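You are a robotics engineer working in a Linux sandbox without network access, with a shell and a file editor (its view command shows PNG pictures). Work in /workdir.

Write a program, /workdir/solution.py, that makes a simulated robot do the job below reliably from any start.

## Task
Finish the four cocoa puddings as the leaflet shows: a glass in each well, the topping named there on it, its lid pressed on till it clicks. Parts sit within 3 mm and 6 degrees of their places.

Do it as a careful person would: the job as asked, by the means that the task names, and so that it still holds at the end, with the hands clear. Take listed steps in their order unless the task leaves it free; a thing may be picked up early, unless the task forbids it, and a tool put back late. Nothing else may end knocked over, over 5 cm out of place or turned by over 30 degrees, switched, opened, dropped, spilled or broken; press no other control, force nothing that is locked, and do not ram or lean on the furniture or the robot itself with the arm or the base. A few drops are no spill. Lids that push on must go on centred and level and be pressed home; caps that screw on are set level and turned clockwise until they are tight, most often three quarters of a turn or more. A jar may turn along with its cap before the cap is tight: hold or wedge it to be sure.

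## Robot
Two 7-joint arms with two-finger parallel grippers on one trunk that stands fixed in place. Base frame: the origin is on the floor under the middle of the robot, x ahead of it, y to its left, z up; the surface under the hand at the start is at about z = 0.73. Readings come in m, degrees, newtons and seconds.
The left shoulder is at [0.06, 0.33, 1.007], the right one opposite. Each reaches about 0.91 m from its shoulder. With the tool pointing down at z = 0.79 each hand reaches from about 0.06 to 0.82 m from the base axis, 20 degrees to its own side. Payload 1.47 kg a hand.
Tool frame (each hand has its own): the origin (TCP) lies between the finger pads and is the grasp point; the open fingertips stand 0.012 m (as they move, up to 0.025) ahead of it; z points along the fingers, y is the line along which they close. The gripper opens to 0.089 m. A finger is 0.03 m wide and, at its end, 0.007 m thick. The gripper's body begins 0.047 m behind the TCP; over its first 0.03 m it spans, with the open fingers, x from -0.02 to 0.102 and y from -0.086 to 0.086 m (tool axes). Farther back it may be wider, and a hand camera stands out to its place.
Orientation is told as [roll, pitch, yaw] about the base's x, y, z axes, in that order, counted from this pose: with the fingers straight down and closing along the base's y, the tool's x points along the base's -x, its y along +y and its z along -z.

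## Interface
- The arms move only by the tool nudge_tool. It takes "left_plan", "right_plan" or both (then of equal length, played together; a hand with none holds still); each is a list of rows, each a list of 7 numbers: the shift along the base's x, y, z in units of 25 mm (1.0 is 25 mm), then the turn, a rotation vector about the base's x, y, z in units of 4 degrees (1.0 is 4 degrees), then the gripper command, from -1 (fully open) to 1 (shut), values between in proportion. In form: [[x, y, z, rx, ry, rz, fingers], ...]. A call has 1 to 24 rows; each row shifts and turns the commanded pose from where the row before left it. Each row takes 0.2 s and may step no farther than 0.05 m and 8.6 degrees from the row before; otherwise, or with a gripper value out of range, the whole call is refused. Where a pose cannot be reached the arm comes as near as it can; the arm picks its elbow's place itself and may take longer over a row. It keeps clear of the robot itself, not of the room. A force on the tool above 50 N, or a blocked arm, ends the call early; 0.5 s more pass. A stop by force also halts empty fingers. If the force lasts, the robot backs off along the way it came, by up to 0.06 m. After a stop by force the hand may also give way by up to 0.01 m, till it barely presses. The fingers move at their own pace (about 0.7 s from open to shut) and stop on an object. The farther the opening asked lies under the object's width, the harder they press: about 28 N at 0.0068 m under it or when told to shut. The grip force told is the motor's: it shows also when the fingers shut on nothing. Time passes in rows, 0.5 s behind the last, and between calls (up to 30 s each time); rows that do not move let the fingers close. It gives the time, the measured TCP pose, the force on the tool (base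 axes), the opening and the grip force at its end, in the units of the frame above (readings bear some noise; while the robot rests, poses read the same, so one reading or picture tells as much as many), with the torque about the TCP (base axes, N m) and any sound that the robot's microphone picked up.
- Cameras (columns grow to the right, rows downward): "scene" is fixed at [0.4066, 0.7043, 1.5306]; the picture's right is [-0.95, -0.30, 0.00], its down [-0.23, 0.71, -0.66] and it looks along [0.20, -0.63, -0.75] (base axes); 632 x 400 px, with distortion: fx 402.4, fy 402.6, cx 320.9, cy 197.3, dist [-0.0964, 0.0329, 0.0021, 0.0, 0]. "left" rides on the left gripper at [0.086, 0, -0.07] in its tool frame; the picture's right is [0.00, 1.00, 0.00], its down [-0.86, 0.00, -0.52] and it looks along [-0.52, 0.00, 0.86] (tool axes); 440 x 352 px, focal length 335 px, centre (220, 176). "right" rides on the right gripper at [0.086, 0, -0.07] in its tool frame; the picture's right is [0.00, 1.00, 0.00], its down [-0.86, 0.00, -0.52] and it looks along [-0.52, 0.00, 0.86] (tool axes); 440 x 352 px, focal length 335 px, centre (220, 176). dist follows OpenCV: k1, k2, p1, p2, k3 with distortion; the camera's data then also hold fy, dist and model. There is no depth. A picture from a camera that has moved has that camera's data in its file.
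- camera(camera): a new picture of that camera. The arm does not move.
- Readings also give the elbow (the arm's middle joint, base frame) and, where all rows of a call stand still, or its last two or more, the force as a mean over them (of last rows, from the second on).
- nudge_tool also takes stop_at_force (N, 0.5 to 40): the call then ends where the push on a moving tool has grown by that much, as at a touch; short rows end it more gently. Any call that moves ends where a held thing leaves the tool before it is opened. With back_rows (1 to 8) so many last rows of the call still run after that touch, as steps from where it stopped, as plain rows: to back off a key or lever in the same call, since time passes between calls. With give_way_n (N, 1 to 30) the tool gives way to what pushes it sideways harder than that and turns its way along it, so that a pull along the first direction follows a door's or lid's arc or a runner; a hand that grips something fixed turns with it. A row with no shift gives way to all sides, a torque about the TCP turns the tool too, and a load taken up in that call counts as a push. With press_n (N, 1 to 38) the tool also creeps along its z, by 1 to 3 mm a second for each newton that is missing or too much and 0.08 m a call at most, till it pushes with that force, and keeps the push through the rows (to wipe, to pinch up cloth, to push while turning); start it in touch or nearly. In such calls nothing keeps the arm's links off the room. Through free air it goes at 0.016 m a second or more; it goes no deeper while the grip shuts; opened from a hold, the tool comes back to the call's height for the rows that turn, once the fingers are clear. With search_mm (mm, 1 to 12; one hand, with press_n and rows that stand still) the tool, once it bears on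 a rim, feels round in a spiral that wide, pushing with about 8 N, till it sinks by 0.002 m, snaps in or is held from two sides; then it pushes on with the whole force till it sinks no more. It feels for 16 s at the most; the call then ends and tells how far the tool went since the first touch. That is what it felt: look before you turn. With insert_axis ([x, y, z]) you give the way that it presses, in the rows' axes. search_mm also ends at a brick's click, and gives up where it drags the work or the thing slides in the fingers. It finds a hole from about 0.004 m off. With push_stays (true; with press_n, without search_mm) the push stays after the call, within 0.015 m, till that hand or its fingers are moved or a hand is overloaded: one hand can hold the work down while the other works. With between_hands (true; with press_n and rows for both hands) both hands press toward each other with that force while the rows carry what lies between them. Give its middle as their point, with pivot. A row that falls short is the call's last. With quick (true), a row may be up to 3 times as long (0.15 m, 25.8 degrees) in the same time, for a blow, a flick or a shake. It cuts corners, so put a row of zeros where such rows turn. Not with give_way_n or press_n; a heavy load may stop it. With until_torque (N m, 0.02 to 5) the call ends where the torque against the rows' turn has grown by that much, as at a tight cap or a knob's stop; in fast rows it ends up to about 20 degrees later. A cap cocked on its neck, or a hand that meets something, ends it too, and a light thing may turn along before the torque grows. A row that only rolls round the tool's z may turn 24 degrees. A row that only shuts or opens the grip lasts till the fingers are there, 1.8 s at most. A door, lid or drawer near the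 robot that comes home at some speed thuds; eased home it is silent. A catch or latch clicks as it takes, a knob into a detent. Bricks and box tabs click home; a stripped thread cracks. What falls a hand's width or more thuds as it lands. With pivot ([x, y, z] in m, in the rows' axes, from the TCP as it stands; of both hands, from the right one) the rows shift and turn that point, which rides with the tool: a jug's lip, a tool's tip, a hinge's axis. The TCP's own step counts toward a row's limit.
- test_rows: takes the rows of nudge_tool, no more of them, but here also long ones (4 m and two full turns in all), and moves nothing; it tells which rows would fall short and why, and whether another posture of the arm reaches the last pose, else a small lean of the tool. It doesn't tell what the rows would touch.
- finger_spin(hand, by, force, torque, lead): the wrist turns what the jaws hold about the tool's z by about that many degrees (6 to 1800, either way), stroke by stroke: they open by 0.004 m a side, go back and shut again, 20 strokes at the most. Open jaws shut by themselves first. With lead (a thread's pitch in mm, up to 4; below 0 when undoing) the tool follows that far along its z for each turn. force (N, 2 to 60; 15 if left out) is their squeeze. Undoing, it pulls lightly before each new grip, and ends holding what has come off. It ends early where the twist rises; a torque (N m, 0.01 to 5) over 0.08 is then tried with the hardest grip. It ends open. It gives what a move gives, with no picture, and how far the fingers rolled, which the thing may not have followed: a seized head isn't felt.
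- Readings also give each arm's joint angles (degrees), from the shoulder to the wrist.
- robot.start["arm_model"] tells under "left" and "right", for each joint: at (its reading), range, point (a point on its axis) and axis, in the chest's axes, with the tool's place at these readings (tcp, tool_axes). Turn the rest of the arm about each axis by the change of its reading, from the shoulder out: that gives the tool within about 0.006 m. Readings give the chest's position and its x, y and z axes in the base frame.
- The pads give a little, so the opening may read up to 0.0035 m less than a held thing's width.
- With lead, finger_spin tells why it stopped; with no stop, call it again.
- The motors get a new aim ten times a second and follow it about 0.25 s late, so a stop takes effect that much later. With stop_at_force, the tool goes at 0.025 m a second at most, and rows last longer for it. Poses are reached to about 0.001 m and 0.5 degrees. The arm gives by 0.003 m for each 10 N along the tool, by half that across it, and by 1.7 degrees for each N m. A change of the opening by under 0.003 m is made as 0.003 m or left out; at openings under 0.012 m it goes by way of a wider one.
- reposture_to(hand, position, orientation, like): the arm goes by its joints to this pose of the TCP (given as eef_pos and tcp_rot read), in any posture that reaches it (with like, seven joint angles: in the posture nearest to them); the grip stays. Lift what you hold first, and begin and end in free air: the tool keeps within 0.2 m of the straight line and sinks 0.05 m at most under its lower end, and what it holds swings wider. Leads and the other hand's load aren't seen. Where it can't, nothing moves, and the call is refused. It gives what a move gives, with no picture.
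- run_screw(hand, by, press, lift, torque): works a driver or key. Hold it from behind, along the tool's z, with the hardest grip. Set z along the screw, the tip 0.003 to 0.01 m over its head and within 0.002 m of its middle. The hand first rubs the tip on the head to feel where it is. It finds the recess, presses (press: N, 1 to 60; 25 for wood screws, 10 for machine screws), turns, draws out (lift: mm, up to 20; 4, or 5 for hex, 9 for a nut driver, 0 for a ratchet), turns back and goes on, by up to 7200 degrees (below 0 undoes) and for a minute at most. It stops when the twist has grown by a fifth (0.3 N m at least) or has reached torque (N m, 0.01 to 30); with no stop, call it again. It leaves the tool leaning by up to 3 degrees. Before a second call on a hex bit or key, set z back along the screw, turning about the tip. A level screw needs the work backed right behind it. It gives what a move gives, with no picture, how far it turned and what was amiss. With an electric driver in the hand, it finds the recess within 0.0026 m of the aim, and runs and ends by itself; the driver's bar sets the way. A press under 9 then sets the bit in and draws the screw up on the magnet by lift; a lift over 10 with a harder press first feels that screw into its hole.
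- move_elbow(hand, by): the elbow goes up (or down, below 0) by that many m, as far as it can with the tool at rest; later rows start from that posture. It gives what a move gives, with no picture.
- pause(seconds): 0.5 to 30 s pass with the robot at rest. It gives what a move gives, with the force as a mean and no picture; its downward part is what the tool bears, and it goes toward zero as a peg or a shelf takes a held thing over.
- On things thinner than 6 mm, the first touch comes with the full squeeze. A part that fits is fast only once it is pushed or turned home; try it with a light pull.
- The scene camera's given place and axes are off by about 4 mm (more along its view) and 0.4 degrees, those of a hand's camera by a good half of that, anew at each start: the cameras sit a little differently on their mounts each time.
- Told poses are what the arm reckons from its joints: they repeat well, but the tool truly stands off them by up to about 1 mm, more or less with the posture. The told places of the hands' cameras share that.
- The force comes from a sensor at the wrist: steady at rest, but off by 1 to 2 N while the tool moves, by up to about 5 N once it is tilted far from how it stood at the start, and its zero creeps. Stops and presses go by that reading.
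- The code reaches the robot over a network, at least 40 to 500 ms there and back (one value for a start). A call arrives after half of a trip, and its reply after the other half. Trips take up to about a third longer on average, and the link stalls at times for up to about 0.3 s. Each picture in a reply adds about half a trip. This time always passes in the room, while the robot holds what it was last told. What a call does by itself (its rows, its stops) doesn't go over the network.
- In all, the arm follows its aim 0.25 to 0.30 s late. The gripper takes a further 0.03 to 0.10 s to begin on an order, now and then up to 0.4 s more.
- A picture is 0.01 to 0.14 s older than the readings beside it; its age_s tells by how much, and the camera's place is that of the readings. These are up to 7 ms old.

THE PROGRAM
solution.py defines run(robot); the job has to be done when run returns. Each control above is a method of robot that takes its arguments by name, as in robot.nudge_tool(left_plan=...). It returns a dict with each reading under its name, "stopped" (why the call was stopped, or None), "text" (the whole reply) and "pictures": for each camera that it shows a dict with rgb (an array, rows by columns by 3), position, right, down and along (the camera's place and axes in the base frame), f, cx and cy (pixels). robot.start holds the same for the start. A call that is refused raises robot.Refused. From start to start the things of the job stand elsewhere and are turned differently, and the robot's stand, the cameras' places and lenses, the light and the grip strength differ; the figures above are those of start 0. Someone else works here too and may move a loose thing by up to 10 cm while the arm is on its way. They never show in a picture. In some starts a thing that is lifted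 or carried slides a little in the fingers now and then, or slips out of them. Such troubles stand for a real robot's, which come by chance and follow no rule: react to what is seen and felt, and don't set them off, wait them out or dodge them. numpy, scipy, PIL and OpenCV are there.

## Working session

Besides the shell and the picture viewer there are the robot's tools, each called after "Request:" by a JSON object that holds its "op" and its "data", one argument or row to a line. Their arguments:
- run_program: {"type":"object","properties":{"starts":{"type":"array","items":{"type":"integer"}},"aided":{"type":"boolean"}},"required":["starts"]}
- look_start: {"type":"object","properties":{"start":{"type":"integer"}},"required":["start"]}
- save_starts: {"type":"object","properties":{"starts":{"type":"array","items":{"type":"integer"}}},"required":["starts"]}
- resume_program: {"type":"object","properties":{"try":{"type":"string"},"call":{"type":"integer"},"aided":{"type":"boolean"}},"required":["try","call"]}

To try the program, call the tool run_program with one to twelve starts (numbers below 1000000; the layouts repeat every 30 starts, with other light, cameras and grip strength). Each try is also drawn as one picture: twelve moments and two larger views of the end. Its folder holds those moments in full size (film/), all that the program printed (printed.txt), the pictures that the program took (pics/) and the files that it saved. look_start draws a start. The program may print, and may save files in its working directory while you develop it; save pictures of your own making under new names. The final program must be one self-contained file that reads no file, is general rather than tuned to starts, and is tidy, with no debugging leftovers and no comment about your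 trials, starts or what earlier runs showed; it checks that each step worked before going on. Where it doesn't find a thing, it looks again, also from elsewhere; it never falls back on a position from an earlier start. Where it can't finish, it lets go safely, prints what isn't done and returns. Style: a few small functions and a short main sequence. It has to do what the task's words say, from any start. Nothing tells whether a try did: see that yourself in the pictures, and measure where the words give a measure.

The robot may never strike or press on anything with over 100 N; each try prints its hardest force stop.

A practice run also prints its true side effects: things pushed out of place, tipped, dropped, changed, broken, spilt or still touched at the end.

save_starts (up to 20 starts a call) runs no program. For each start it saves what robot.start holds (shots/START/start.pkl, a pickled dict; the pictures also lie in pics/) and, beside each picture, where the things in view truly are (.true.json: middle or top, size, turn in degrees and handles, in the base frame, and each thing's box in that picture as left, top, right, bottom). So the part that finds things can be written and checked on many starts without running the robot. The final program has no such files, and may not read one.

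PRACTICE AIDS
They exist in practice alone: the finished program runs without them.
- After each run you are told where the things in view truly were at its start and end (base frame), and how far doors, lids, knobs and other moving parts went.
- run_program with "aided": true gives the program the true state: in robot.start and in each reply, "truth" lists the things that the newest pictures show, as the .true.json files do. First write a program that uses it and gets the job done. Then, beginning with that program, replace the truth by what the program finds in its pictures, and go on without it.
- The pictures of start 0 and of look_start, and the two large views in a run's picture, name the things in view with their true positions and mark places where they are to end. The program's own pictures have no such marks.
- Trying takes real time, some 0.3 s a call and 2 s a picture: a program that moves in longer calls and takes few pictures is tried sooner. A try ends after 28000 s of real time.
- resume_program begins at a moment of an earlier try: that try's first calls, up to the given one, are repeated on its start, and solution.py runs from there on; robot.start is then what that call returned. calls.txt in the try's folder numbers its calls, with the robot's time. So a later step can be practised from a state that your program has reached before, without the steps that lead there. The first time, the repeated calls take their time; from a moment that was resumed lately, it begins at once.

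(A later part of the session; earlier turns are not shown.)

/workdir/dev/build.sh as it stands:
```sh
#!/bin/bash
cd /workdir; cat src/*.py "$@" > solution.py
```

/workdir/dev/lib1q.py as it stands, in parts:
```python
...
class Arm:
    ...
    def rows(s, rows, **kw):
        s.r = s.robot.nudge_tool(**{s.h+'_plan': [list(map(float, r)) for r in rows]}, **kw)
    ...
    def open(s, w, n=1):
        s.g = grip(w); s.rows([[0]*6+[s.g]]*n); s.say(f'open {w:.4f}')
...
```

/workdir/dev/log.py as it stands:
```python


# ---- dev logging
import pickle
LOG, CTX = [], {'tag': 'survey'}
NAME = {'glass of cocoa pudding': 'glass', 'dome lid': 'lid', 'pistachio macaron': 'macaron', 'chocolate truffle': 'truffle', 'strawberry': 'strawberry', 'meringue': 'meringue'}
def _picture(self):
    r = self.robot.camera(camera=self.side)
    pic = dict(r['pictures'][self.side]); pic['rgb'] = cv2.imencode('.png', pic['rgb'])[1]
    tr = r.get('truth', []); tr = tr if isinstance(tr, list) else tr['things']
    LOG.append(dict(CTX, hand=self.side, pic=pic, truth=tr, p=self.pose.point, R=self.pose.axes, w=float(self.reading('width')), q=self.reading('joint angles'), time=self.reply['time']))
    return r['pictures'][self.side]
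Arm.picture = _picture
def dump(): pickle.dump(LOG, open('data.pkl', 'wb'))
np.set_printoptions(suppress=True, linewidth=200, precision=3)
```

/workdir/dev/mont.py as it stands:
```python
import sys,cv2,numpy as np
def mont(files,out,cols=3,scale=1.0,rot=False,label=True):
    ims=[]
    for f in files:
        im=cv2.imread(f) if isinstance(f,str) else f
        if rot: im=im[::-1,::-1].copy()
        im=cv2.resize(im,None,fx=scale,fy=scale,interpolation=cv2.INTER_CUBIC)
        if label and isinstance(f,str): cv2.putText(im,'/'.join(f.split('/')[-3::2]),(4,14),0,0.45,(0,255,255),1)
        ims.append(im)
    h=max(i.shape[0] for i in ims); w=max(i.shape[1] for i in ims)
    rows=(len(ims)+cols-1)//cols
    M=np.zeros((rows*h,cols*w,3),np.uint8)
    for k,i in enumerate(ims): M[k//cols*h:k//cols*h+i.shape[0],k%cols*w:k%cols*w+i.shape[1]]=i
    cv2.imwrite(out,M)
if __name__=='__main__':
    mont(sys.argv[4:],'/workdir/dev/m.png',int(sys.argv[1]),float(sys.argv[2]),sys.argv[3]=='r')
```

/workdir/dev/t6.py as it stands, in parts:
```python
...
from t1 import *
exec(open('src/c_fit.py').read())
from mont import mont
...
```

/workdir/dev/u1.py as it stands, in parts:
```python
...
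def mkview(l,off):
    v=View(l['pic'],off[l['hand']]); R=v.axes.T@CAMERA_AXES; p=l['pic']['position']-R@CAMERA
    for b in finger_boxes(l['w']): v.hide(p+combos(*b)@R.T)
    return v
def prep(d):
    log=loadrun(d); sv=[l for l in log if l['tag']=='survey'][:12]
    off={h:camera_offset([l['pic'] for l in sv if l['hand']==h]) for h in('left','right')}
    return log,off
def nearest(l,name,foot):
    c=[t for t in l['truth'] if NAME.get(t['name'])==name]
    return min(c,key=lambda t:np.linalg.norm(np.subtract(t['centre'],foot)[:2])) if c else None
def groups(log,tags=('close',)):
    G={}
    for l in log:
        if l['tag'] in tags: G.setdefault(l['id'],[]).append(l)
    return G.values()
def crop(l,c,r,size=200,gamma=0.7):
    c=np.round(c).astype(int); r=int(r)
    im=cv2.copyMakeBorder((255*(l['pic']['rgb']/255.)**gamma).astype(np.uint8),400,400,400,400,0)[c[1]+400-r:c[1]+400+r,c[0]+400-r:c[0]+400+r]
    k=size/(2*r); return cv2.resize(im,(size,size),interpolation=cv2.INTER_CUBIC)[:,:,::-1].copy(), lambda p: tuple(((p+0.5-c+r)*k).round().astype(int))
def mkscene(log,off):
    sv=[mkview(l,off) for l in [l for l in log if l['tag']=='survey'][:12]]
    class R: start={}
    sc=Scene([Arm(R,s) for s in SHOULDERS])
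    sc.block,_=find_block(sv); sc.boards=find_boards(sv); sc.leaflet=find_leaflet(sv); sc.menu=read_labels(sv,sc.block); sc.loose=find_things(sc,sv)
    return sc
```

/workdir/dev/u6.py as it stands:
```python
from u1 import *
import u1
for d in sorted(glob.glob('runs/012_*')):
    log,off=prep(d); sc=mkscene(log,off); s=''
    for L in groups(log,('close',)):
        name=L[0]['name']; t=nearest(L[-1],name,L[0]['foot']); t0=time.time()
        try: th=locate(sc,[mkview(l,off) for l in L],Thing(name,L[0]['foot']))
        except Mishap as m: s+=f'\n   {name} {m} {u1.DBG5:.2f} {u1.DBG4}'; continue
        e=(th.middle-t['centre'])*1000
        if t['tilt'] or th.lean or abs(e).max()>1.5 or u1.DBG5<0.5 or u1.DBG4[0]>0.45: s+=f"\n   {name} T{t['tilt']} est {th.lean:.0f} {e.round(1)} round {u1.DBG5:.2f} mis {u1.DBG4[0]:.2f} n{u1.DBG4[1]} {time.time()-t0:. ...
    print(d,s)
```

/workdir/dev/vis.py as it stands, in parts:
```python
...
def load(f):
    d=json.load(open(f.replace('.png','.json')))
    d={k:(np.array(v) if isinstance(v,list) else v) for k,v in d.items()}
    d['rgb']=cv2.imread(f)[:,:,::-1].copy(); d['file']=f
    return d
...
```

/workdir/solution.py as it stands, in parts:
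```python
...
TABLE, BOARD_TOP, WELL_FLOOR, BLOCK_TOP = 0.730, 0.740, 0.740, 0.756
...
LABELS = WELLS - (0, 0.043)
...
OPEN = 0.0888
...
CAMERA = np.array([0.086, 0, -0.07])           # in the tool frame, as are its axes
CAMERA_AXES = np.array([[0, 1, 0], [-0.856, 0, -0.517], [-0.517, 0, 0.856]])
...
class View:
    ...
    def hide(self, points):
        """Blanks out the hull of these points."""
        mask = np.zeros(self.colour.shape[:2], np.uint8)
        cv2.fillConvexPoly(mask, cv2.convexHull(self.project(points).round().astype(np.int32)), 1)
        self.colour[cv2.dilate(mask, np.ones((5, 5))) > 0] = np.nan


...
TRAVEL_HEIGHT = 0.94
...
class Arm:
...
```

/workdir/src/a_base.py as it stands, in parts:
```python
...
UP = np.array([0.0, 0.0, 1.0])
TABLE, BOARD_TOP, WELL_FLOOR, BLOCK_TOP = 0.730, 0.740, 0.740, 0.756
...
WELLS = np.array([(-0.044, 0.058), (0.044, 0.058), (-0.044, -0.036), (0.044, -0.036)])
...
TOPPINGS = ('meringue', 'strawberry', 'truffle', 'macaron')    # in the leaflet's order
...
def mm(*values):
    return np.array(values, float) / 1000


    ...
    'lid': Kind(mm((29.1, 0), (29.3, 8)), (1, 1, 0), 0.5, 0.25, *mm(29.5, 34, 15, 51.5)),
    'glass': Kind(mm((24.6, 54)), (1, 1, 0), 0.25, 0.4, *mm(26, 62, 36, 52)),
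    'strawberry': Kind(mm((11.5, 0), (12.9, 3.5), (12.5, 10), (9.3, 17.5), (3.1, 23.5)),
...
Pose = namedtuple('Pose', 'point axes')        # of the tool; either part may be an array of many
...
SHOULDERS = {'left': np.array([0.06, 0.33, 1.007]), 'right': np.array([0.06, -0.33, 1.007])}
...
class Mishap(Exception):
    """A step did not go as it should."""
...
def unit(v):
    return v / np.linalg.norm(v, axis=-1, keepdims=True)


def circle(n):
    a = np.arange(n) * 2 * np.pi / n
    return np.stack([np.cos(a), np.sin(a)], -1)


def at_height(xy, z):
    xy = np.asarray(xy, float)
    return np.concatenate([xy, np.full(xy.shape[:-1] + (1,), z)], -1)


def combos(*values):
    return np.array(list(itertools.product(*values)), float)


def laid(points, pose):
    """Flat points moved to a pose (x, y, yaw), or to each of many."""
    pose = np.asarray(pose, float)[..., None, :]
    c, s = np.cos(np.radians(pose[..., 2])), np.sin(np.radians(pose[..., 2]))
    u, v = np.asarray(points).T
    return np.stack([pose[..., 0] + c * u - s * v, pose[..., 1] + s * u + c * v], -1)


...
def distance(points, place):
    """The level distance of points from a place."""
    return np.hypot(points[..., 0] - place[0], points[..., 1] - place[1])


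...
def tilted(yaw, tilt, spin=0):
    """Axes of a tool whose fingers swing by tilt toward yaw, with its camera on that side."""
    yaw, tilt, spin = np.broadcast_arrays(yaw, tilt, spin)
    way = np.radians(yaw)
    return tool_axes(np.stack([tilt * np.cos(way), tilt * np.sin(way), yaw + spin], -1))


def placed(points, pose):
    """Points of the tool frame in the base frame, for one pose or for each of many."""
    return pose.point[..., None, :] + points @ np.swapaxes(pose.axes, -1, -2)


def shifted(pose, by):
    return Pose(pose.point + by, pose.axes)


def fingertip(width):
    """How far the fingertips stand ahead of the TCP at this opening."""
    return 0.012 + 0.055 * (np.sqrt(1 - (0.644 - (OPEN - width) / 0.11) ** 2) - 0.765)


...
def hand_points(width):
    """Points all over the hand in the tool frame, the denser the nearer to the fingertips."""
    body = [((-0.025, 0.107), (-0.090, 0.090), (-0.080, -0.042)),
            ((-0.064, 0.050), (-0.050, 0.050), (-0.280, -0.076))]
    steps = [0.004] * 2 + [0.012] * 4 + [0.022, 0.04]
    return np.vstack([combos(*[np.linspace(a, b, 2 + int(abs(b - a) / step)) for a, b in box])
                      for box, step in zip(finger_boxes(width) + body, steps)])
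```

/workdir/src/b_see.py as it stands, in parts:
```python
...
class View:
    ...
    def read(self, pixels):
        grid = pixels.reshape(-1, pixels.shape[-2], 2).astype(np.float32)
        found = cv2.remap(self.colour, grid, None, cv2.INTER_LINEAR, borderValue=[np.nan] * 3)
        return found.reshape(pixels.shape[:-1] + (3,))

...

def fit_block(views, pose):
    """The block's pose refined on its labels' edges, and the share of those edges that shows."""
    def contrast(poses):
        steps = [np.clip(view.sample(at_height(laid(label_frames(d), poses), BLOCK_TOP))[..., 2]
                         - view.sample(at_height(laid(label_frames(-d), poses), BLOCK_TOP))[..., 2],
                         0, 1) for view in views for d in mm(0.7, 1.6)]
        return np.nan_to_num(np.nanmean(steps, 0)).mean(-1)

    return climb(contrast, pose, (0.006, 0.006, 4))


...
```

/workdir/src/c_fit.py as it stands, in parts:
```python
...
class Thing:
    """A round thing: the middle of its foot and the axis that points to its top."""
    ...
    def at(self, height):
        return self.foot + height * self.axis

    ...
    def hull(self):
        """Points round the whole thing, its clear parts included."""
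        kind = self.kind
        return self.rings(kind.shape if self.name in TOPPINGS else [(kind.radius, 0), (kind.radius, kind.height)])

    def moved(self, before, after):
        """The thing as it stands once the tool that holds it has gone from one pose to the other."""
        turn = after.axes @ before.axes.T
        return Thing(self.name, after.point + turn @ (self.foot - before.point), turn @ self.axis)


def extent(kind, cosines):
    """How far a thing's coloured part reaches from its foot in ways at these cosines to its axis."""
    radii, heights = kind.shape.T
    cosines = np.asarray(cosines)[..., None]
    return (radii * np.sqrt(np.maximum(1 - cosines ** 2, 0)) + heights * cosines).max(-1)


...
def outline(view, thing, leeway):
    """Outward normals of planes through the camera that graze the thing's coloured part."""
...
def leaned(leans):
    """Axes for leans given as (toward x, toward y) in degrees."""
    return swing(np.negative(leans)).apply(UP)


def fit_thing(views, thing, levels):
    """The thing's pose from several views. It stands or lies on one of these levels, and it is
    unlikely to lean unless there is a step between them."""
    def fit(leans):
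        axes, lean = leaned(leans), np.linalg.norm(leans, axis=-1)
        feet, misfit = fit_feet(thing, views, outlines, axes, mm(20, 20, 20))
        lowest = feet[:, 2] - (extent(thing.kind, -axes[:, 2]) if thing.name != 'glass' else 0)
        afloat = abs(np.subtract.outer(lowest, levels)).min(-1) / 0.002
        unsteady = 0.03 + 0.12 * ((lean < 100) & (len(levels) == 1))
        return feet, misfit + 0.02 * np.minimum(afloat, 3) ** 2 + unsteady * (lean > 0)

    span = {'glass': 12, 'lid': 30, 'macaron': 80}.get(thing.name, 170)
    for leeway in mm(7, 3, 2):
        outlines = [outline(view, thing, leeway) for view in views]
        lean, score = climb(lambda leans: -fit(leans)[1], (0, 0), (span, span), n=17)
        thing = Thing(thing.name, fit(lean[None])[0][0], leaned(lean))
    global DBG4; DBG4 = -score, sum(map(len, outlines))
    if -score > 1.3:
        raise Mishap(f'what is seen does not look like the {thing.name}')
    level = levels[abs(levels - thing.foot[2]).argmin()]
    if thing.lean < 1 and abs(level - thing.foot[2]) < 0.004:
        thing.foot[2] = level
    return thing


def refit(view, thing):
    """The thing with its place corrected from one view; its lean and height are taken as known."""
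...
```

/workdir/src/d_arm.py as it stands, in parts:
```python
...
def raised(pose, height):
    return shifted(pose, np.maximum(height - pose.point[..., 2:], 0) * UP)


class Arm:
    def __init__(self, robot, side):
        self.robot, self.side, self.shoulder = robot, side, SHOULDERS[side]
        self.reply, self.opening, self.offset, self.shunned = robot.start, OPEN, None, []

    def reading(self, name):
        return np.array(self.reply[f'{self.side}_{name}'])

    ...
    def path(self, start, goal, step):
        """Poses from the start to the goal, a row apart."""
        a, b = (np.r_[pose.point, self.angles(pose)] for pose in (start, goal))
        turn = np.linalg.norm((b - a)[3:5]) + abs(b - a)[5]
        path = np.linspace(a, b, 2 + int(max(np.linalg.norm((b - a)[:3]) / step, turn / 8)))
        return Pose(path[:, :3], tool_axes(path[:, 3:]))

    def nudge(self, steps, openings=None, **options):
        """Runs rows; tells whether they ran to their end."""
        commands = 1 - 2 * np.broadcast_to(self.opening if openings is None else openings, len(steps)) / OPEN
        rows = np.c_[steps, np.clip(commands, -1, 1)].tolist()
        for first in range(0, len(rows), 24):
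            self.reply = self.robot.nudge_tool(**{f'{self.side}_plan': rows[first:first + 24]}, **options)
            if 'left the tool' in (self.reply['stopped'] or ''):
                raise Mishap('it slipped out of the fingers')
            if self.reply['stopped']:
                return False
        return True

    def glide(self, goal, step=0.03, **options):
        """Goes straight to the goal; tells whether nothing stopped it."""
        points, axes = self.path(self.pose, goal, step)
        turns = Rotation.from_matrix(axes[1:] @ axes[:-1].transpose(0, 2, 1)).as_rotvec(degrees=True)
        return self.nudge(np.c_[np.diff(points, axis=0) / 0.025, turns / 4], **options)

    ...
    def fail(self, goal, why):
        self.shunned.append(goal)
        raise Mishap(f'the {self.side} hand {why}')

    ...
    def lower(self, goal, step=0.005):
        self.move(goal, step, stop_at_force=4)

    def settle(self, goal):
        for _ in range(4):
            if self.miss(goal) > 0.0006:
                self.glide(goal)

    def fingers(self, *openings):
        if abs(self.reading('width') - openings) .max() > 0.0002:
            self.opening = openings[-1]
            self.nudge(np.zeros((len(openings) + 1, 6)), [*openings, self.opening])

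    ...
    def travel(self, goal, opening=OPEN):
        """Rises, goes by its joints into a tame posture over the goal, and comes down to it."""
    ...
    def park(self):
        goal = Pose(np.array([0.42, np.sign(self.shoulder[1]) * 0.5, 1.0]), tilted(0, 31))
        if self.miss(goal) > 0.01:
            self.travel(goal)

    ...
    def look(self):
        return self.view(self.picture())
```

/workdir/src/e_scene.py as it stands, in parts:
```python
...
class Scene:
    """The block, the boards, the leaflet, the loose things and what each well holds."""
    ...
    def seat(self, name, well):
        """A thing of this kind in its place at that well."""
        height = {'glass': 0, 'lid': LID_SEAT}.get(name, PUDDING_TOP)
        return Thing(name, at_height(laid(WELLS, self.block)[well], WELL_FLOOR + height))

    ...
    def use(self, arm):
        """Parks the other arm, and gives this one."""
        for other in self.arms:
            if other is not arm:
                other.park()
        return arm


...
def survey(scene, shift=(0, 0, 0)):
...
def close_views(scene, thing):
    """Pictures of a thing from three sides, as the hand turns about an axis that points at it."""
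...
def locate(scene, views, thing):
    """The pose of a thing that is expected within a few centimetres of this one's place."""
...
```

View /workdir/dev/m.png

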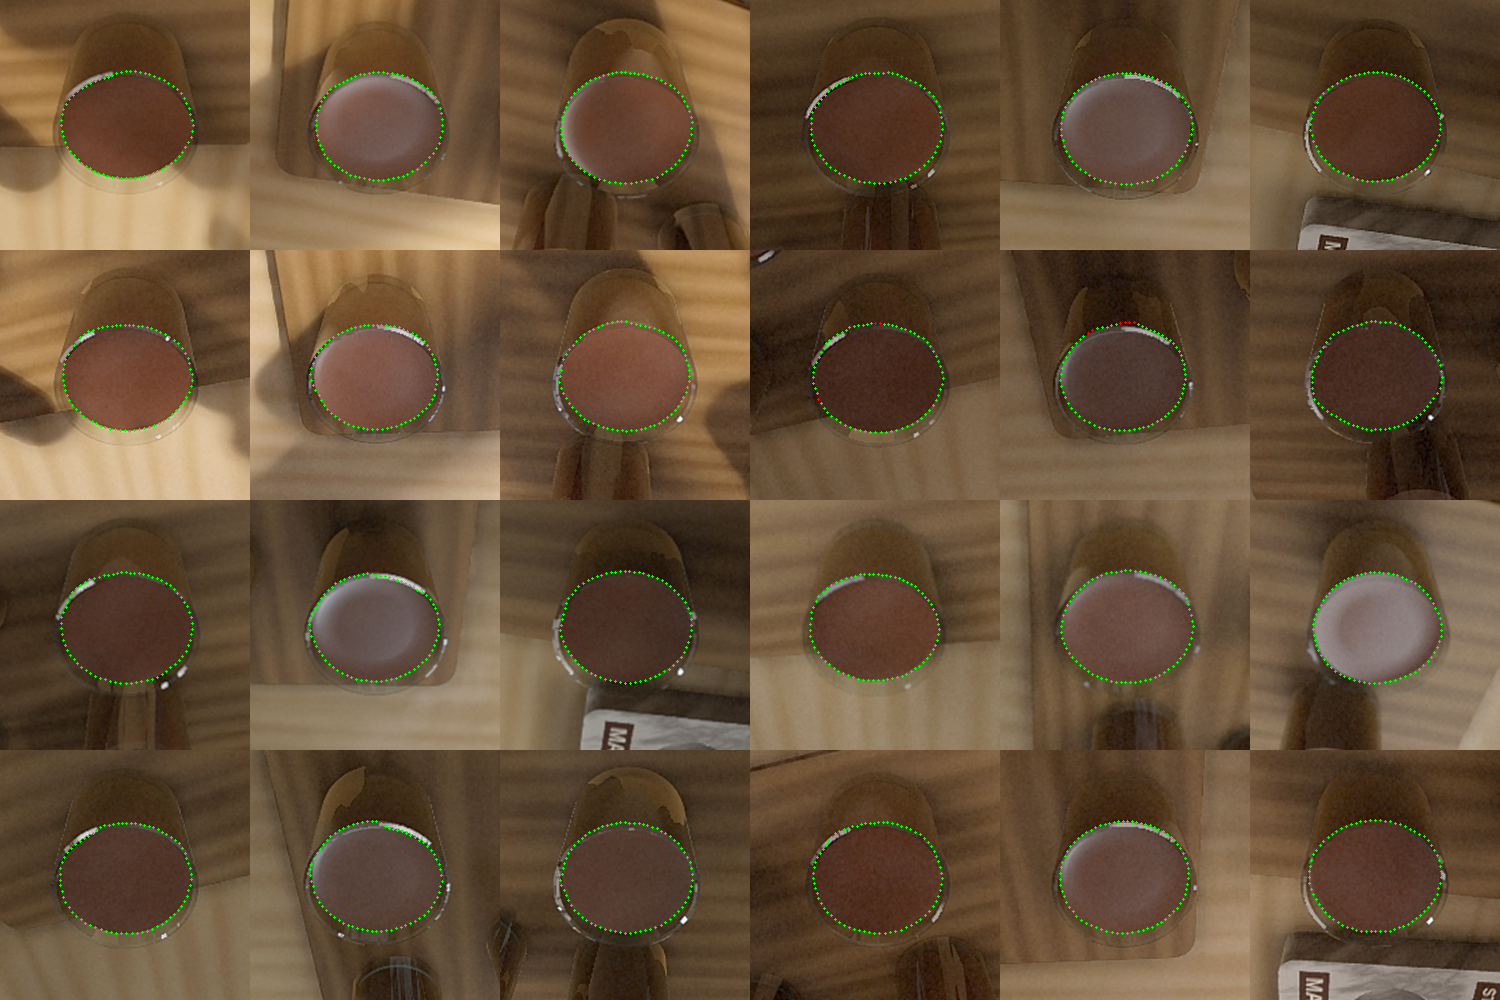

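```bash
cd /workdir && python3 - <<'EOF'
c=open('src/c_fit.py').read()
c=c.replace('''    def fit(leans):
        axes, lean = leaned(leans), np.linalg.norm(leans, axis=-1)
''','''    def fit(leans):
        leans *= np.linalg.norm(leans, axis=-1, keepdims=True) > slight
        axes, lean = leaned(leans), np.linalg.norm(leans, axis=-1)
''')
c=c.replace('''    span = {'glass': 12, 'lid': 30, 'macaron': 80}.get(thing.name, 170)''','''    slight, span = {'glass': (6, 12), 'lid': (5, 30), 'macaron': (8, 80)}.get(thing.name, (18, 170))''')
c=c.replace("fit(lean[None])[0][0], leaned(lean))","fit(lean[None])[0][0], leaned(lean))")
open('src/c_fit.py','w').write(c)
EOF
cat > src/f_plan.py <<'EOF'


# ---------------------------------------------------------------- planning a move

# A way to hold a thing is the hand's yaw and tilt to the thing's own axis, and the place of the
# thing's waist on the pads: how far along the tool's x, and how far behind the fingertips.
YAWS = np.arange(0, 360, 10)
ALONG, DEEP = mm(-12, -8, -4, 0, 4), mm(1, 2.5, 5)
Move = namedtuple('Move', 'cost arm grasp opening release')


def holding(thing, ways):
    """The tool's pose for each of these ways to hold the thing."""
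    yaw, tilt, along, deep = ways.T
    axes = Rotation.align_vectors(thing.axis, UP)[0].as_matrix() @ tilted(yaw, tilt)
    waist = np.stack([along, 0 * along, fingertip(thing.kind.width) - deep], -1)
    return Pose(thing.at(thing.kind.waist) - np.einsum('nij,nj->ni', axes, waist), axes)


def insecurity(thing, ways):
    """The cost of each way: a hold near a pad's edge is weak, and pads must stay off a lid's ring."""
    _, tilt, along, deep = ways.T
    way = np.radians(tilt)
    corner = thing.kind.waist - deep * np.cos(way) - abs(0.016 * np.sin(way)) - along * np.sin(way)
    cost = 0.0012 / deep + 0.004 / (0.016 - abs(along))
    return np.where((corner < 0.0098) & (thing.name == 'lid'), np.inf, cost)


def difficulty(scene, poses, opening, skip=None):
    """For each arm and pose: the arm's strain, plus a price on every close shave."""
    strain = np.array([arm.strain(poses) for arm in scene.arms])
    gap = np.where(np.isfinite(strain).any(0), 1.0, 0)
    for points in (hand_points(opening)[::23], hand_points(opening)):
        left = gap > 0.0007
        gap[left] = scene.gap(placed(points, Pose(poses.point[left], poses.axes[left])), skip).min(-1, initial=1)
    return strain + np.where(gap > 0.0007, (np.maximum(0.003 - gap, 0) / 0.001) ** 2, np.inf)


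def grasps(scene, thing, ways):
    """Poses for these ways, their cost for each arm, and the opening to come down with."""
    poses = holding(thing, ways)
    opening = thing.kind.width + (0.005 if thing.foot[2] > 0.78 and thing.name in TOPPINGS else 0.014)
    return poses, difficulty(scene, poses, opening, thing) + insecurity(thing, ways), opening


def parting(thing):
    """The opening at which a thing is let go."""
    return thing.kind.width + (0.004 if thing.name in TOPPINGS else 0.012)


def chosen(poses, index):
    return Pose(poses.point[index], poses.axes[index])


def plan_serving(scene, thing, seat):
    """The easiest move that takes an upright thing straight to its seat."""
    ways = combos(YAWS, np.arange(-10, 56, 5), ALONG, DEEP)
    picks, pick_costs, opening = grasps(scene, thing, ways)
    puts = holding(seat, ways)
    put_costs = difficulty(scene, puts, parting(thing), thing) + (ways[:, 1] / 35) ** 2
    costs = np.array([pick_costs, put_costs]).reshape(2, 2, len(YAWS), -1)
    total = costs.min(2).sum(0)
    side, hold = np.unravel_index(total.argmin(), total.shape)
    pick, put = costs[:, side, :, hold].argmin(-1) * total.shape[1] + hold
    return Move(total.min(), scene.arms[side], chosen(picks, pick), opening, chosen(puts, put))


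def free_spot(scene, thing):
    """A flat place away from other things, where both hands work at ease."""
    spots = combos(np.arange(0.41, 0.7, 0.01), np.arange(-0.3, 0.3, 0.01))
    around = spots[:, None] + np.vstack([circle(16) * (thing.kind.radius + r) for r in mm(0, 15, 30)])
    level = scene.level(around)
    room = scene.gap(at_height(around, 0) + (level[..., None] + 0.009) * UP, thing).min(-1)
    cost = sum(abs(distance(spots, arm.shoulder) - 0.52) for arm in scene.arms) + abs(spots[:, 1]) / 2
    cost += (np.ptp(level, axis=1) > 0) + (level[:, 0] > BOARD_TOP) + 100 * (0.009 - room)
    return at_height(spots[cost.argmin()], level[cost.argmin(), 0])


def setting_down(thing, ways):
    """For each way: the tool's best tilt to set the thing down, the height of its waist over the
    ground then, and the cost of the lean that is left and of the drop."""
    kind, tilts = thing.kind, np.arange(-25, 71, 5)
    ups = tilted(0, tilts)[:, 2]
    lean = ways[:, 1:2] - tilts
    standing = extent(kind, -np.cos(np.radians(lean))) * (thing.name != 'glass') + kind.waist * np.cos(np.radians(lean))
    waist = np.stack([ways[:, 2], 0 * ways[:, 2], fingertip(kind.width) - ways[:, 3]], -1)
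    height = np.maximum(waist @ ups.T - (hand_points(kind.width) @ ups.T).min(0) + 0.0025, standing)
    cost = (lean / (15 if thing.name in TOPPINGS else 1)) ** 2 + ((height - standing) / 0.004) ** 2 + (tilts / 50) ** 2
    best = np.arange(len(ways)), cost.argmin(1)
    return tilts[best[1]], height[best], cost[best]


def plan_staging(scene, thing):
    """The easiest move that stands a thing on a free spot, as upright as it can be got."""
    ways = combos(YAWS, np.arange(-180, 180, 5), ALONG, DEEP)
    ways = ways[(holding(thing, ways).axes[:, 2, 1:] ** 2 @ (1, 0) < 0.2) & (holding(thing, ways).axes[:, 2, 2] < -0.4)]
    picks, costs, opening = grasps(scene, thing, ways)
    tilts, heights, set_costs = setting_down(thing, ways)
    side, way = np.unravel_index((costs + set_costs).argmin(), costs.shape)
    grasp, axes = chosen(picks, way), tilted(YAWS, tilts[way])
    waist = (thing.at(thing.kind.waist) - grasp.point) @ grasp.axes
    puts = Pose(free_spot(scene, thing) + heights[way] * UP - axes @ waist, axes)
    put_costs = difficulty(scene, puts, parting(thing), thing)[side]
    global DBG6; DBG6 = ways[way], tilts[way], heights[way], set_costs[way]
    return Move(costs[side, way] + put_costs.min(), scene.arms[side], grasp, opening, chosen(puts, put_costs.argmin()))
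EOF
cat > src/g_job.py <<'EOF'


# ---------------------------------------------------------------- handling

def grip(arm, thing):
    """Closes on the thing; on soft food a little further each time, till it is just felt."""
    width = thing.kind.width
    if thing.name in TOPPINGS:
        for opening in width + np.arange(0.001, -0.003, -0.0003):
            arm.fingers(opening + 0.0035, opening)
            if arm.reading('grip_force') > 0.55:
                return True
        return False
    arm.fingers(width + 0.001, width - 0.003, width - 0.007)
    return arm.reading('grip_force') > 4


def pick(scene, move, thing):
    """Grips the thing, and gives it as it then stands between the pads."""
    arm, grasp = scene.use(move.arm), move.grasp
    way_out = unit(UP - grasp.axes[2, 1] * grasp.axes[:, 1])
    above = thing.hull()[:, 2].max() + 0.008 - placed(hand_points(move.opening), grasp)[:, 2].min()
    arm.travel(shifted(grasp, way_out * above), move.opening)
    seen = refit(arm.look(), thing)
    grasp = shifted(grasp, seen.foot - thing.foot)
    arm.settle(shifted(grasp, way_out * above))
    arm.lower(grasp, step=0.002)
    arm.settle(grasp)
    if not grip(arm, thing):
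        arm.fail(grasp, f'did not feel the {thing.name}')
    point, axes = arm.pose
    thing.foot = seen.foot - axes[:, 1] * ((seen.at(thing.kind.waist) - point) @ axes[:, 1])


def carry(scene, arm, thing, *stops):
    """Lifts the thing just high enough for the way over these poses, and takes it over the first."""
    start = arm.pose
    points = np.vstack([hand_points(arm.opening), (thing.hull() - 0.008 * UP - start.point) @ start.axes])
    for height in max(pose.point[2] for pose in (start, *stops)) + np.arange(0.02, 0.2, 0.005):
        route = [raised(pose, height) for pose in (start, *stops)]
        swept = [placed(points, arm.path(a, b, 0.015)) for a, b in itertools.pairwise(route)]
        if scene.gap(np.concatenate(swept), thing).min() > 0.005:
            break
    for pose, step in ((route[0], 0.01), (route[1], 0.02)):
        track(arm, thing, lambda: arm.move(pose, step))


def track(arm, thing, motion):
    """Runs a motion and keeps the held thing's pose up to date."""
    before = arm.pose
    try:
        motion()
    finally:
        now = thing.moved(before, arm.pose)
        thing.foot, thing.axis = now.foot, now.axis


def let_go(arm, thing):
    arm.fingers(max(parting(thing), arm.opening))
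    arm.glide(shifted(arm.pose, 0.03 * UP), step=0.006)


def set_aside(scene, thing):
    move = plan_staging(scene, thing)
    if not np.isfinite(move.cost):
        raise Mishap(f'no hand can take the {thing.name} where it is')
    pick(scene, move, thing)
    carry(scene, move.arm, thing, move.release)
    track(move.arm, thing, lambda: move.arm.glide(move.release, 0.003, stop_at_force=3))
    let_go(move.arm, thing)


def press_home(arm):
    """Presses the lid down, and tells whether it clicked."""
    for force in (26, 36):
        arm.nudge(np.zeros((10, 6)), press_n=force, insert_axis=[0, 0, -1])
        if 'snap' in str(arm.reply.get('heard')):
            return True
    return False


def put_in_place(scene, move, thing, well):
    """Takes the thing to its seat, with a last look at both; tells whether it went home."""
    arm, axes = move.arm, move.release.axes
    pick(scene, move, thing)
    carry(scene, arm, thing, shifted(move.release, -0.06 * unit(axes[:, 0] * (1, 1, 0))), move.release)
    view = arm.look()
    thing.foot = refit(view, thing).foot
    block, share = fit_block([view], scene.block, turn=0)
    if share < 0.05:
        raise Mishap('the marble block is not where it was')
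    scene.block = block
    inside = (thing.foot - arm.pose.point) @ arm.pose.axes
    goal = Pose(scene.seat(thing.name, well).foot - axes @ inside, axes)
    mouth = shifted(goal, (0.020 if thing.name == 'glass' else 0.012) * UP)

    def descend():
        arm.move(raised(goal, arm.pose.point[2]), 0.02)
        arm.lower(mouth)
        arm.settle(mouth)
        arm.glide(goal, 0.002, stop_at_force=3)

    track(arm, thing, descend)
    home = press_home(arm) if thing.name == 'lid' else True
    let_go(arm, thing)
    return home


def offset_from(scene, views, thing, well):
    """How far the thing is from its seat, by the block as these same views show it."""
    block, share = fit_block(views, scene.block, turn=0)
    if share > 0.05:
        scene.block = block
    return np.linalg.norm(thing.foot - scene.seat(thing.name, well).foot)


def nearest(scene, name, well):
    things = [thing for thing in scene.loose if thing.name == name]
    return min(things, key=lambda thing: distance(thing.foot, scene.seat(name, well).foot), default=None)


def inspect(scene, thing):
    views = close_views(scene, thing)
    found = locate(scene, views, thing)
    thing.foot, thing.axis = found.foot, found.axis
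    return views


def serve(scene, name, well):
    """Gets a thing of this kind to its seat at the well, and tells whether it is seen to sit there."""
    thing, home, staged, searches = nearest(scene, name, well), False, False, 0
    for _ in range(12):
        try:
            if thing is None:
                searches += 1
                survey(scene, mm(25, 40, 0) * (-1) ** searches * (searches > 1))
                thing = nearest(scene, name, well)
                continue
            try:
                views = inspect(scene, thing)
            except Mishap as mishap:
                print(f'{name}: {mishap}')
                scene.decoys.append(thing)
                thing = None
                continue
            near = distance(thing.foot, scene.seat(name, well).foot) < 0.01
            if near and home and thing.lean < 1 and offset_from(scene, views, thing, well) < 0.0024:
                scene.loose.remove(thing)
                scene.served[well].append(name)
                return True
            move = plan_serving(scene, thing, scene.seat(name, well)) if thing.lean < 1 else None
            if move and move.cost < (50 if staged or near else 12):
                home = put_in_place(scene, move, thing, well)
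            else:
                set_aside(scene, thing)
                staged = True
        except Mishap as mishap:
            print(f'{name}: {mishap}')
            for arm in scene.arms:
                if thing and arm.pose.point[2] < TRAVEL_HEIGHT - 0.01:
                    let_go(arm, thing)
    return False


def run(robot):
    warnings.simplefilter('ignore')
    scene = Scene([Arm(robot, side) for side in SHOULDERS])
    survey(scene)
    wells = np.argsort([-laid(WELLS, scene.block)[well][0] for well in range(4)])
    steps = ([('glass', well) for well in wells] + [(name, scene.menu.index(name)) for name in TOPPINGS]
             + [('lid', well) for well in wells])
    for name, well in steps:
        if not serve(scene, name, well):
            print(f'Not done: the {name} of the {scene.menu[well]} pudding')
    for arm in scene.arms:
        arm.park()
EOF
python3 - <<'EOF'
b=open('/workdir/src/b_see.py').read()
b=b.replace("def fit_block(views, pose):","def fit_block(views, pose, turn=4):").replace("(0.006, 0.006, 4))","(0.006, 0.006, turn))")
open('/workdir/src/b_see.py','w').write(b)
a=open('/workdir/src/a_base.py').read()
a=a.replace("mm((24.6, 54))","mm((24.2, 54))")
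open('/workdir/src/a_base.py','w').write(a)
EOF
python3 dev/u6.py | grep -v "lid T1\|macaron T[34]"
cat > dev/u8.py <<'EOF'
from u1 import *
import u1
def ang(R):
    a=Rotation.from_matrix(R*(1,-1,-1)).as_euler('ZYX',degrees=True)*(1,-1,1); return a.round().astype(int)
for d in sys.argv[1:]:
    log,off=prep(d); sc=mkscene(log,off); print(d)
    for L in groups(log,('close',)):
        th=sc.loose[L[0]['id']]
        try: f=locate(sc,[mkview(l,off) for l in L],th); th.foot,th.axis=f.foot,f.axis
        except Mishap: pass
    wells=np.argsort([-laid(WELLS, sc.block)[w][0] for w in range(4)])
    for name,w in [('glass',w) for w in wells]+[(n,sc.menu.index(n)) for n in TOPPINGS]+[('lid',w) for w in wells]:
        th=nearest(sc,name,w); t0=time.time(); s=f'{name:10s} {th.foot.round(2)} L{th.lean:3.0f}'
        for k in range(3):
            m=plan_serving(sc,th,sc.seat(name,w)) if th.lean<1 else None
            if m: s+=f' | {m.cost:.1f} {m.arm.side[0]} {ang(m.grasp.axes)} {ang(m.release.axes)[0]} in {((th.at(th.kind.waist)-m.grasp.point)@m.grasp.axes*1000-[0,0,fingertip(th.kind.width)*1000]).round()[::2]}'
            if m and m.cost<12: break
            m=plan_staging(sc,th); D=u1.DBG6; n=th.moved(m.grasp,m.release)
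            s+=f' | STAGE {m.cost:.1f} {m.arm.side[0]} {ang(m.grasp.axes)} {ang(m.release.axes)} hold {D[0][2:]*1000} left {n.lean:.0f} drop {(n.hull()[:,2].min()-sc.level(n.foot))*1000:.0f} at {n.foot.round(2)[:2]}'
            th.foot=at_height(n.foot[:2],sc.level(n.foot)); th.axis=UP
        print(s,f'{time.time()-t0:.1f}s'); sc.loose.remove(th); sc.served[w].append(name)
EOF
python3 dev/u8.py runs/012_start63 runs/012_start73
```

```text
runs/012_start63 
   glass T0 est 0 [ 0.4 -1.5  0. ] round 1.00 mis 0.31 n108 0.1s
   strawberry T139 est 139 [-0.5 -1.  -0.5] round 0.67 mis 0.24 n108 0.2s
runs/012_start66 
   lid the lid does not show where it is looked for 0.04 (np.float64(0.17937398477665448), 107)
   strawberry T112 est 137 [-0.1  0.9 -2.1] round 0.94 mis 0.37 n108 0.2s
   meringue T38 est 38 [-0.3 -0.3  1.7] round 0.99 mis 0.22 n108 0.2s
runs/012_start70 
runs/012_start73 
   lid T0 est 0 [-0.3 -0.3  0. ] round 0.50 mis 0.44 n106 0.2s
   glass T0 est 0 [-0.4  2.3  0. ] round 0.93 mis 0.62 n103 0.1s
   strawberry T0 est 18 [1.9 1.2 1.2] round 0.98 mis 0.36 n108 0.2s
   meringue T122 est 128 [-0.3 -0.4 -0.1] round 0.88 mis 0.30 n108 0.2s
runs/012_start75 
   lid T0 est 0 [0.5 0.8 0. ] round 0.75 mis 0.59 n103 0.2s
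   truffle T142 est 143 [1.1 1.4 0.1] round 0.84 mis 0.21 n108 0.2s
runs/012_start77 
   meringue T0 est 0 [ 1.7 -0.1  0. ] round 0.69 mis 0.78 n101 0.2s
runs/012_start80 
   strawberry T0 est 18 [ 1.4  2.9 -0.2] round 0.92 mis 0.46 n108 0.2s
   meringue T122 est 123 [-0.3  1.2 -0.9] round 0.88 mis 0.21 n108 0.2s
runs/012_start86 
   lid the lid does not show where it is looked for 0.04 (np.float64(0.25270701537735835), 108)
   meringue T39 est 37 [ 0.  -1.3 -1.1] round 0.94 mis 0.46 n108 0.2s
runs/012_start63Traceback (most recent call last):
  File "/workdir/dev/u8.py", line 13, in <module>
    th=nearest(sc,name,w); t0=time.time(); s=f'{name:10s} {th.foot.round(2)} L{th.lean:3.0f}'
  File "/workdir/dev/u1.py", line 19, in nearest
    c=[t for t in l['truth'] if NAME.get(t['name'])==name]
                  ~^^^^^^^^^
TypeError: 'Scene' object is not subscriptable
```

```bash
cd /workdir && sed -i 's/def nearest(l,name,foot)/def truth_of(l,name,foot)/' dev/u1.py && sed -i 's/nearest(L\[/truth_of(L[/g' dev/u[2-7].py && cat > dev/u7.py <<'EOF'
from u1 import *
import u1
ims=[]
for a in sys.argv[1:]:
    d,name=a.split(':'); d=sorted(glob.glob(f'runs/*_start{d}'))[-1]
    log,off=prep(d); sc=mkscene(log,off)
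    for L in groups(log,('close',)):
        if L[0]['name']!=name: continue
        V=[mkview(l,off) for l in L]; th=locate(sc,V,Thing(name,L[0]['foot']))
        for l,v in zip(L,V):
            outline(v,th,0.002); pts,clear=u1.DBG3; im,f=crop(l,pts.mean(0),np.abs(pts-pts.mean(0)).max()*1.5,250,0.6)
            for p,ok in zip(pts,clear): cv2.circle(im,f(p),1,(0,255,0) if ok else (0,0,255),-1)
            ims.append(im)
mont(ims,'dev/m.png',6,1.0)
EOF
python3 dev/u7.py 73:strawberry 80:strawberry 66:strawberry 77:meringue; python3 dev/u8.py runs/012_start63 runs/012_start73
```

```text
runs/012_start63
glass      [0.63 0.34 0.74] L  0 | 0.5 l [0 5 0] -20 in [-0. -5.] 1.4s
glass      [0.55 0.33 0.74] L  0 | 0.5 l [0 0 0] -10 in [ 0. -5.] 1.5s
glass      [0.55 0.42 0.74] L  0 | 0.5 l [10  0  0] -20 in [ 0. -5.] 1.7s
glass      [0.66 0.42 0.74] L  0 | 0.5 l [10  0  0] -10 in [ 0. -5.] 1.4s
meringue   [ 0.53 -0.01  0.74] L  0 | 3.2 l [-40  35   0] -20 in [-12.  -3.] 1.0s
strawberry [ 0.44 -0.05  0.75] L139 | STAGE 7.2 r [170 -34   0] [30 65  0] hold [-4.  1.] left 40 drop 2 at [ 0.51 -0.01] | 4.1 l [-40  30   0] -10 in [-12.  -3.] 2.3s
truffle    [0.66 0.01 0.74] L  0 | 3.0 r [40 30  0] 40 in [-12.  -2.] 1.2s
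macaron    [ 0.75 -0.08  0.74] L  0 | 2.9 r [20 25  0] 50 in [-12.  -1.] 1.2s
lid        [ 0.63 -0.05  0.74] L  0 | 1.0 l [-30  10   0] -20 in [-4. -2.] 1.7s
lid        [ 0.54 -0.16  0.74] L  0 | 0.9 l [-50  10   0] -10 in [-4. -2.] 1.7s
lid        [ 0.62 -0.27  0.73] L  0 | 1.0 r [10 10  0] 40 in [-4. -2.] 2.0s
lid        [ 0.76 -0.23  0.74] L 12 | STAGE 1.5 r [-2 19  5] [30 30  0] hold [-12.    2.5] left 0 drop 0 at [ 0.53 -0.03] | 0.5 l [-40   0   0] -10 in [ 0. -5.] 2.7s
runs/012_start73
glass      [0.73 0.18 0.74] L  0 | 1.3 l [-30  25   0] -30 in [ 0. -5.] 0.7s
glass      [0.65 0.19 0.74] L  0 | 0.9 l [-30  15   0] -20 in [ 0. -5.] 1.2s
glass      [0.62 0.27 0.74] L  0 | 0.6 l [-10  10   0] -30 in [-0. -5.] 1.9s
glass      [0.7  0.26 0.74] L  0 | 0.5 l [-10   5   0] -30 in [-0. -5.] 1.4s
meringue   [ 0.79 -0.08  0.75] L128 | STAGE 12.8 r [-80  10  21] [ 80 -25   0] hold [-12.   1.] left 95 drop 3 at [0.46 0.01] | 3.2 r [40 35  0] 20 in [-12.  -3.] 1.3s
strawberry [ 0.64 -0.39  0.73] L 18 | STAGE 2.9 r [48  1 12] [40 15  0] hold [0. 1.] left 0 drop 1 at [0.46 0.  ] | 4.1 l [-40  30   0] -20 in [-12.  -2.] 1.9s
truffle    [ 0.56 -0.32  0.74] L  0 | 3.0 r [ 0 20  0] 30 in [-12.  -1.] 1.2s
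macaron    [ 0.51 -0.22  0.74] L 40 | STAGE 0.8 r [-9 15  6] [ 40 -20   0] hold [0. 5.] left 5 drop 0 at [0.46 0.  ] | 0.8 l [-40   0   0] -30 in [ 0. -2.] 3.9s
lid        [ 0.76 -0.2   0.74] L  0 | 1.4 r [10 20  0] 20 in [-8. -3.] 0.7s
lid        [ 0.67 -0.2   0.74] L  0 | 2.4 r [10 30  0] 30 in [-12.  -3.] 1.2s
lid        [ 0.67 -0.3   0.74] L  0 | 0.6 r [0 0 0] 30 in [ 0. -5.] 2.1s
lid        [ 0.76 -0.33  0.74] L  0 | 1.2 r [ 0 15  0] 30 in [-8. -2.] 2.0s
```

View /workdir/dev/m.png

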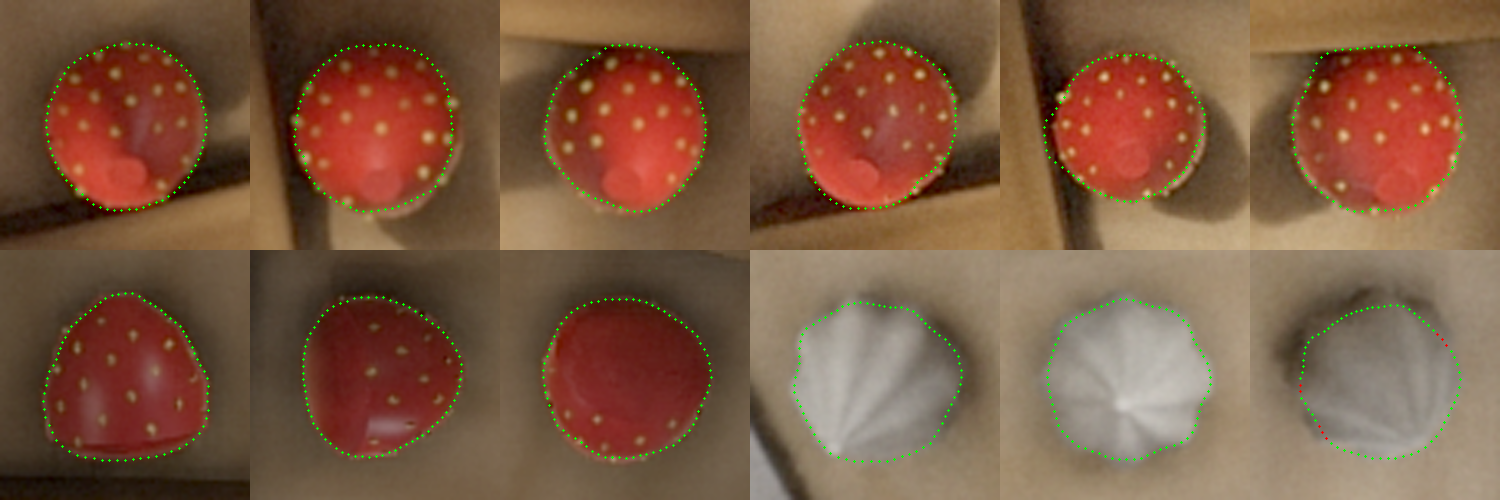

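```bash
cd /workdir && python3 - <<'EOF'
def sub(f,*pairs):
    s=open(f).read()
    for a,b in zip(pairs[::2],pairs[1::2]):
        assert a in s,(f,a)
        s=s.replace(a,b)
    open(f,'w').write(s)
sub('src/c_fit.py','(18, 170)','(25, 170)',
'''    def moved(self, before, after):
        """The thing as it stands once the tool that holds it has gone from one pose to the other."""
        turn = after.axes @ before.axes.T
        return Thing(self.name, after.point + turn @ (self.foot - before.point), turn @ self.axis)
''','''    def follow(self, before, after):
        """Moves along with a tool that goes from one pose to the other."""
        turn = after.axes @ before.axes.T
        self.foot, self.axis = after.point + turn @ (self.foot - before.point), turn @ self.axis
''')
sub('src/d_arm.py','''self.reply, self.opening, self.offset, self.shunned = robot.start, OPEN, None, []''','''self.reply, self.opening, self.load = robot.start, OPEN, None
        self.offset, self.shunned = None, []       # of its camera on the mount; poses that went wrong''',
'''            self.reply = self.robot.nudge_tool(**{f'{self.side}_plan': rows[first:first + 24]}, **options)
            if 'left the tool' in (self.reply['stopped'] or ''):
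                raise Mishap('it slipped out of the fingers')
''','''            before = self.pose
            self.reply = self.robot.nudge_tool(**{f'{self.side}_plan': rows[first:first + 24]}, **options)
            if self.load:
                self.load.follow(before, self.pose)
                if 'left the tool' in (self.reply['stopped'] or ''):
                    raise Mishap('it slipped out of the fingers')
''',"abs(self.reading('width') - openings) .max()","abs(self.reading('width') - openings).max()")
sub('src/g_job.py','''    for pose, step in ((route[0], 0.01), (route[1], 0.02)):
        track(arm, thing, lambda: arm.move(pose, step))


def track(arm, thing, motion):
    """Runs a motion and keeps the held thing's pose up to date."""
    before = arm.pose
    try:
        motion()
    finally:
        now = thing.moved(before, arm.pose)
        thing.foot, thing.axis = now.foot, now.axis


def let_go(arm, thing):
''','''    arm.move(route[0], 0.01)
    arm.move(route[1], 0.02)


def let_go(arm, thing):
    arm.load = None
''',
'''- point) @ axes[:, 1])
''','''- point) @ axes[:, 1])
    arm.load = thing
''',
"track(move.arm, thing, lambda: move.arm.glide(move.release, 0.003, stop_at_force=3))","move.arm.glide(move.release, 0.003, stop_at_force=3)",
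'''
    def descend():
        arm.move(raised(goal, arm.pose.point[2]), 0.02)
        arm.lower(mouth)
        arm.settle(mouth)
        arm.glide(goal, 0.002, stop_at_force=3)

    track(arm, thing, descend)
''','''    arm.move(raised(goal, arm.pose.point[2]), 0.02)
    arm.lower(mouth)
    arm.settle(mouth)
    arm.glide(goal, 0.002, stop_at_force=3)
''',
"shifted(move.release, -0.06 * unit(axes[:, 0] * (1, 1, 0))), move.release)","sighting(scene, move.release), move.release)",
'''    block, share = fit_block([view], scene.block, turn=0)
    if share < 0.05:
        raise''','''    view.hide(thing.hull())
    block, share = fit_block([view], scene.block, turn=0)
    if share < 0.05:
        raise''',
'''def put_in_place''','''def sighting(scene, release):
    """A pose near the release from which the camera sees the block's labels above what is held."""
    pose = shifted(release, 0.03 * UP)
    eye, ray = pose.point + pose.axes @ CAMERA, pose.axes @ (CAMERA_AXES[2] - 0.2 * CAMERA_AXES[1])
    spot = eye + ray * (BLOCK_TOP - eye[2]) / ray[2]
    return shifted(pose, at_height(laid(LABELS, scene.block).mean(0) - spot[:2], 0))


def put_in_place''')
sub('dev/u8.py','n=th.moved(m.grasp,m.release)','n=Thing(th.name,th.foot,th.axis); n.follow(m.grasp,m.release)')
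EOF
cat > dev/ed.py <<'EOF'
def sub(f,*pairs):
    f='/workdir/'+f; s=open(f).read()
    for a,b in zip(pairs[::2],pairs[1::2]):
        assert a in s,(f,a)
        s=s.replace(a,b)
    open(f,'w').write(s)
EOF
cat > dev/log2.py <<'EOF'

import time, traceback
OUT = []
def say(*a): OUT.append(' '.join(str(x) for x in a))
def ang(R): return (Rotation.from_matrix(R*(1,-1,-1)).as_euler('ZYX',degrees=True)*(1,-1,1)).round().astype(int)
def tru(thing):
    c = [t for t in (LOG[-1]['truth'] if LOG else []) if NAME.get(t['name']) == thing.name]
    if not c: return ''
    t = min(c, key=lambda t: np.linalg.norm(np.subtract(t['centre'], thing.middle)))
    return f"err {((thing.middle-t['centre'])*1000).round(1)} T{t['tilt']}"
def wrap(name, before=None, after=None):
    f = globals()[name]
    def g(*a, **k):
        if before: before(*a, **k)
        r = f(*a, **k)
        if after: after(r, *a, **k)
        return r
    globals()[name] = g
NCALL = [0]
def _ctx(tag, thing): CTX.clear(); CTX.update(tag=tag, name=thing.name, foot=thing.foot.copy(), axis=thing.axis.copy(), id=len(LOG))
wrap('survey', lambda *a: (CTX.clear(), CTX.update(tag='survey')), lambda r, sc, *a: say('SURVEY', len(sc.loose), sc.block, [(t.name[:3], *(t.foot[:2]*1000).round().astype(int).tolist()) for t in sc.loose]))
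wrap('serve', lambda sc, n, w: say(f'== {n} well {w} t={max(a.reply["time"] for a in sc.arms)} call {NCALL[0]}'), lambda r, *a: r or say('   FAILED'))
wrap('inspect', lambda sc, t: _ctx('close', t), lambda r, sc, t: say(f' inspect#{len(LOG)-3} {LOG[-1]["hand"][0]} {t.foot} lean {t.lean:.0f} round {DBG5:.2f} mis {DBG4[0]:.2f} n{DBG4[1]}', tru(t)))
wrap('refit', None, lambda r, v, t: say(f'  refit#{len(LOG)-1} {CTX["tag"]} d {((r.foot-t.foot)*1000).round(1)[:2]} mis {DBG4[0]:.2f} n{DBG4[1]}', tru(r)))
def _fb(r, v, p, turn=4):
    if turn: return
    t = [t for t in LOG[-1]['truth'] if 'block' in t['name']]
    say(f'  block d {((r[0]-p)[:2]*1000).round(1)} share {r[1]:.2f}', f"err {((r[0][:2]-t[0]['centre'][:2])*1000).round(1)}" if t else '')
wrap('fit_block', None, _fb)
def _pick(sc, m, t):
    _ctx('near', t); say(f'  MOVE call {NCALL[0]} cost {m.cost:.1f} {m.arm.side} {ang(m.grasp.axes)} -> {ang(m.release.axes)} at {m.release.point.round(2)} hold {((t.at(t.kind.waist)-m.grasp.point)@m.grasp.axes*1000-[0,0,fingertip(t.kind.width)*1000]).round()[::2]}')
wrap('pick', _pick, lambda r, sc, m, t: (say(f'  gripped {m.arm.reading("width")*1000:.1f} {m.arm.reading("grip_force")}N q {m.arm.reading("joint angles").round().astype(int)}')))
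wrap('carry', None, lambda r, sc, arm, t, *a: (_ctx('held', t), say(f'  carried foot z {t.foot[2]:.3f} {arm.reading("width")*1000:.1f} {arm.reading("grip_force")}N')))
wrap('let_go', lambda arm, t: say(f'  let go foot {t.foot.round(4)} lean {t.lean:.0f} F {arm.reading("contact_force")} q {arm.reading("joint angles").round().astype(int)}'))
wrap('press_home', lambda arm: say(f'  press from z {arm.load.foot[2]:.4f} F {arm.reading("contact_force")}'), lambda r, arm: say(f'  pressed {r}'))
wrap('offset_from', None, lambda r, sc, v, t, w: say(f'  OFFSET {r*1000:.1f} {((t.foot-sc.seat(t.name,w).foot)*1000).round(1)}'))
wrap('plan_staging', None, lambda r, *a: say('  staging way', DBG6))
_print = print
def print(*a): _print(*a); say('!!', *a)
class _Robot:
    def __init__(s, r): s.r, s.start, s.Refused = r, r.start, r.Refused
    def __getattr__(s, n):
        def f(**k):
            NCALL[0] += 1
            r = getattr(s.r, n)(**k)
            if r.get('stopped') or r.get('heard'): say(f'   [{NCALL[0]}] {n}', (r.get('stopped') or '')[:110], r.get('heard') or '', r.get('left_contact_force' if 'left_plan' in k else 'right_contact_force'))
            return r
        return f
_run = run
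def run(robot):
    try: _run(_Robot(robot))
    except BaseException:
        say(traceback.format_exc()); raise
    finally:
        T = {}
        for l in LOG:
            for t in l['truth']:
                if 'block' in t['name']: T = t
        say('calls', NCALL[0], 'pictures', len(LOG), 'cpu', round(time.process_time()))
        open('dev.txt', 'w').write('\n'.join(OUT) + '\n'); dump()
EOF
dev/build.sh dev/log.py dev/log2.py; python3 -c "exec(open('solution.py').read())"
```

```text
(no output)
```

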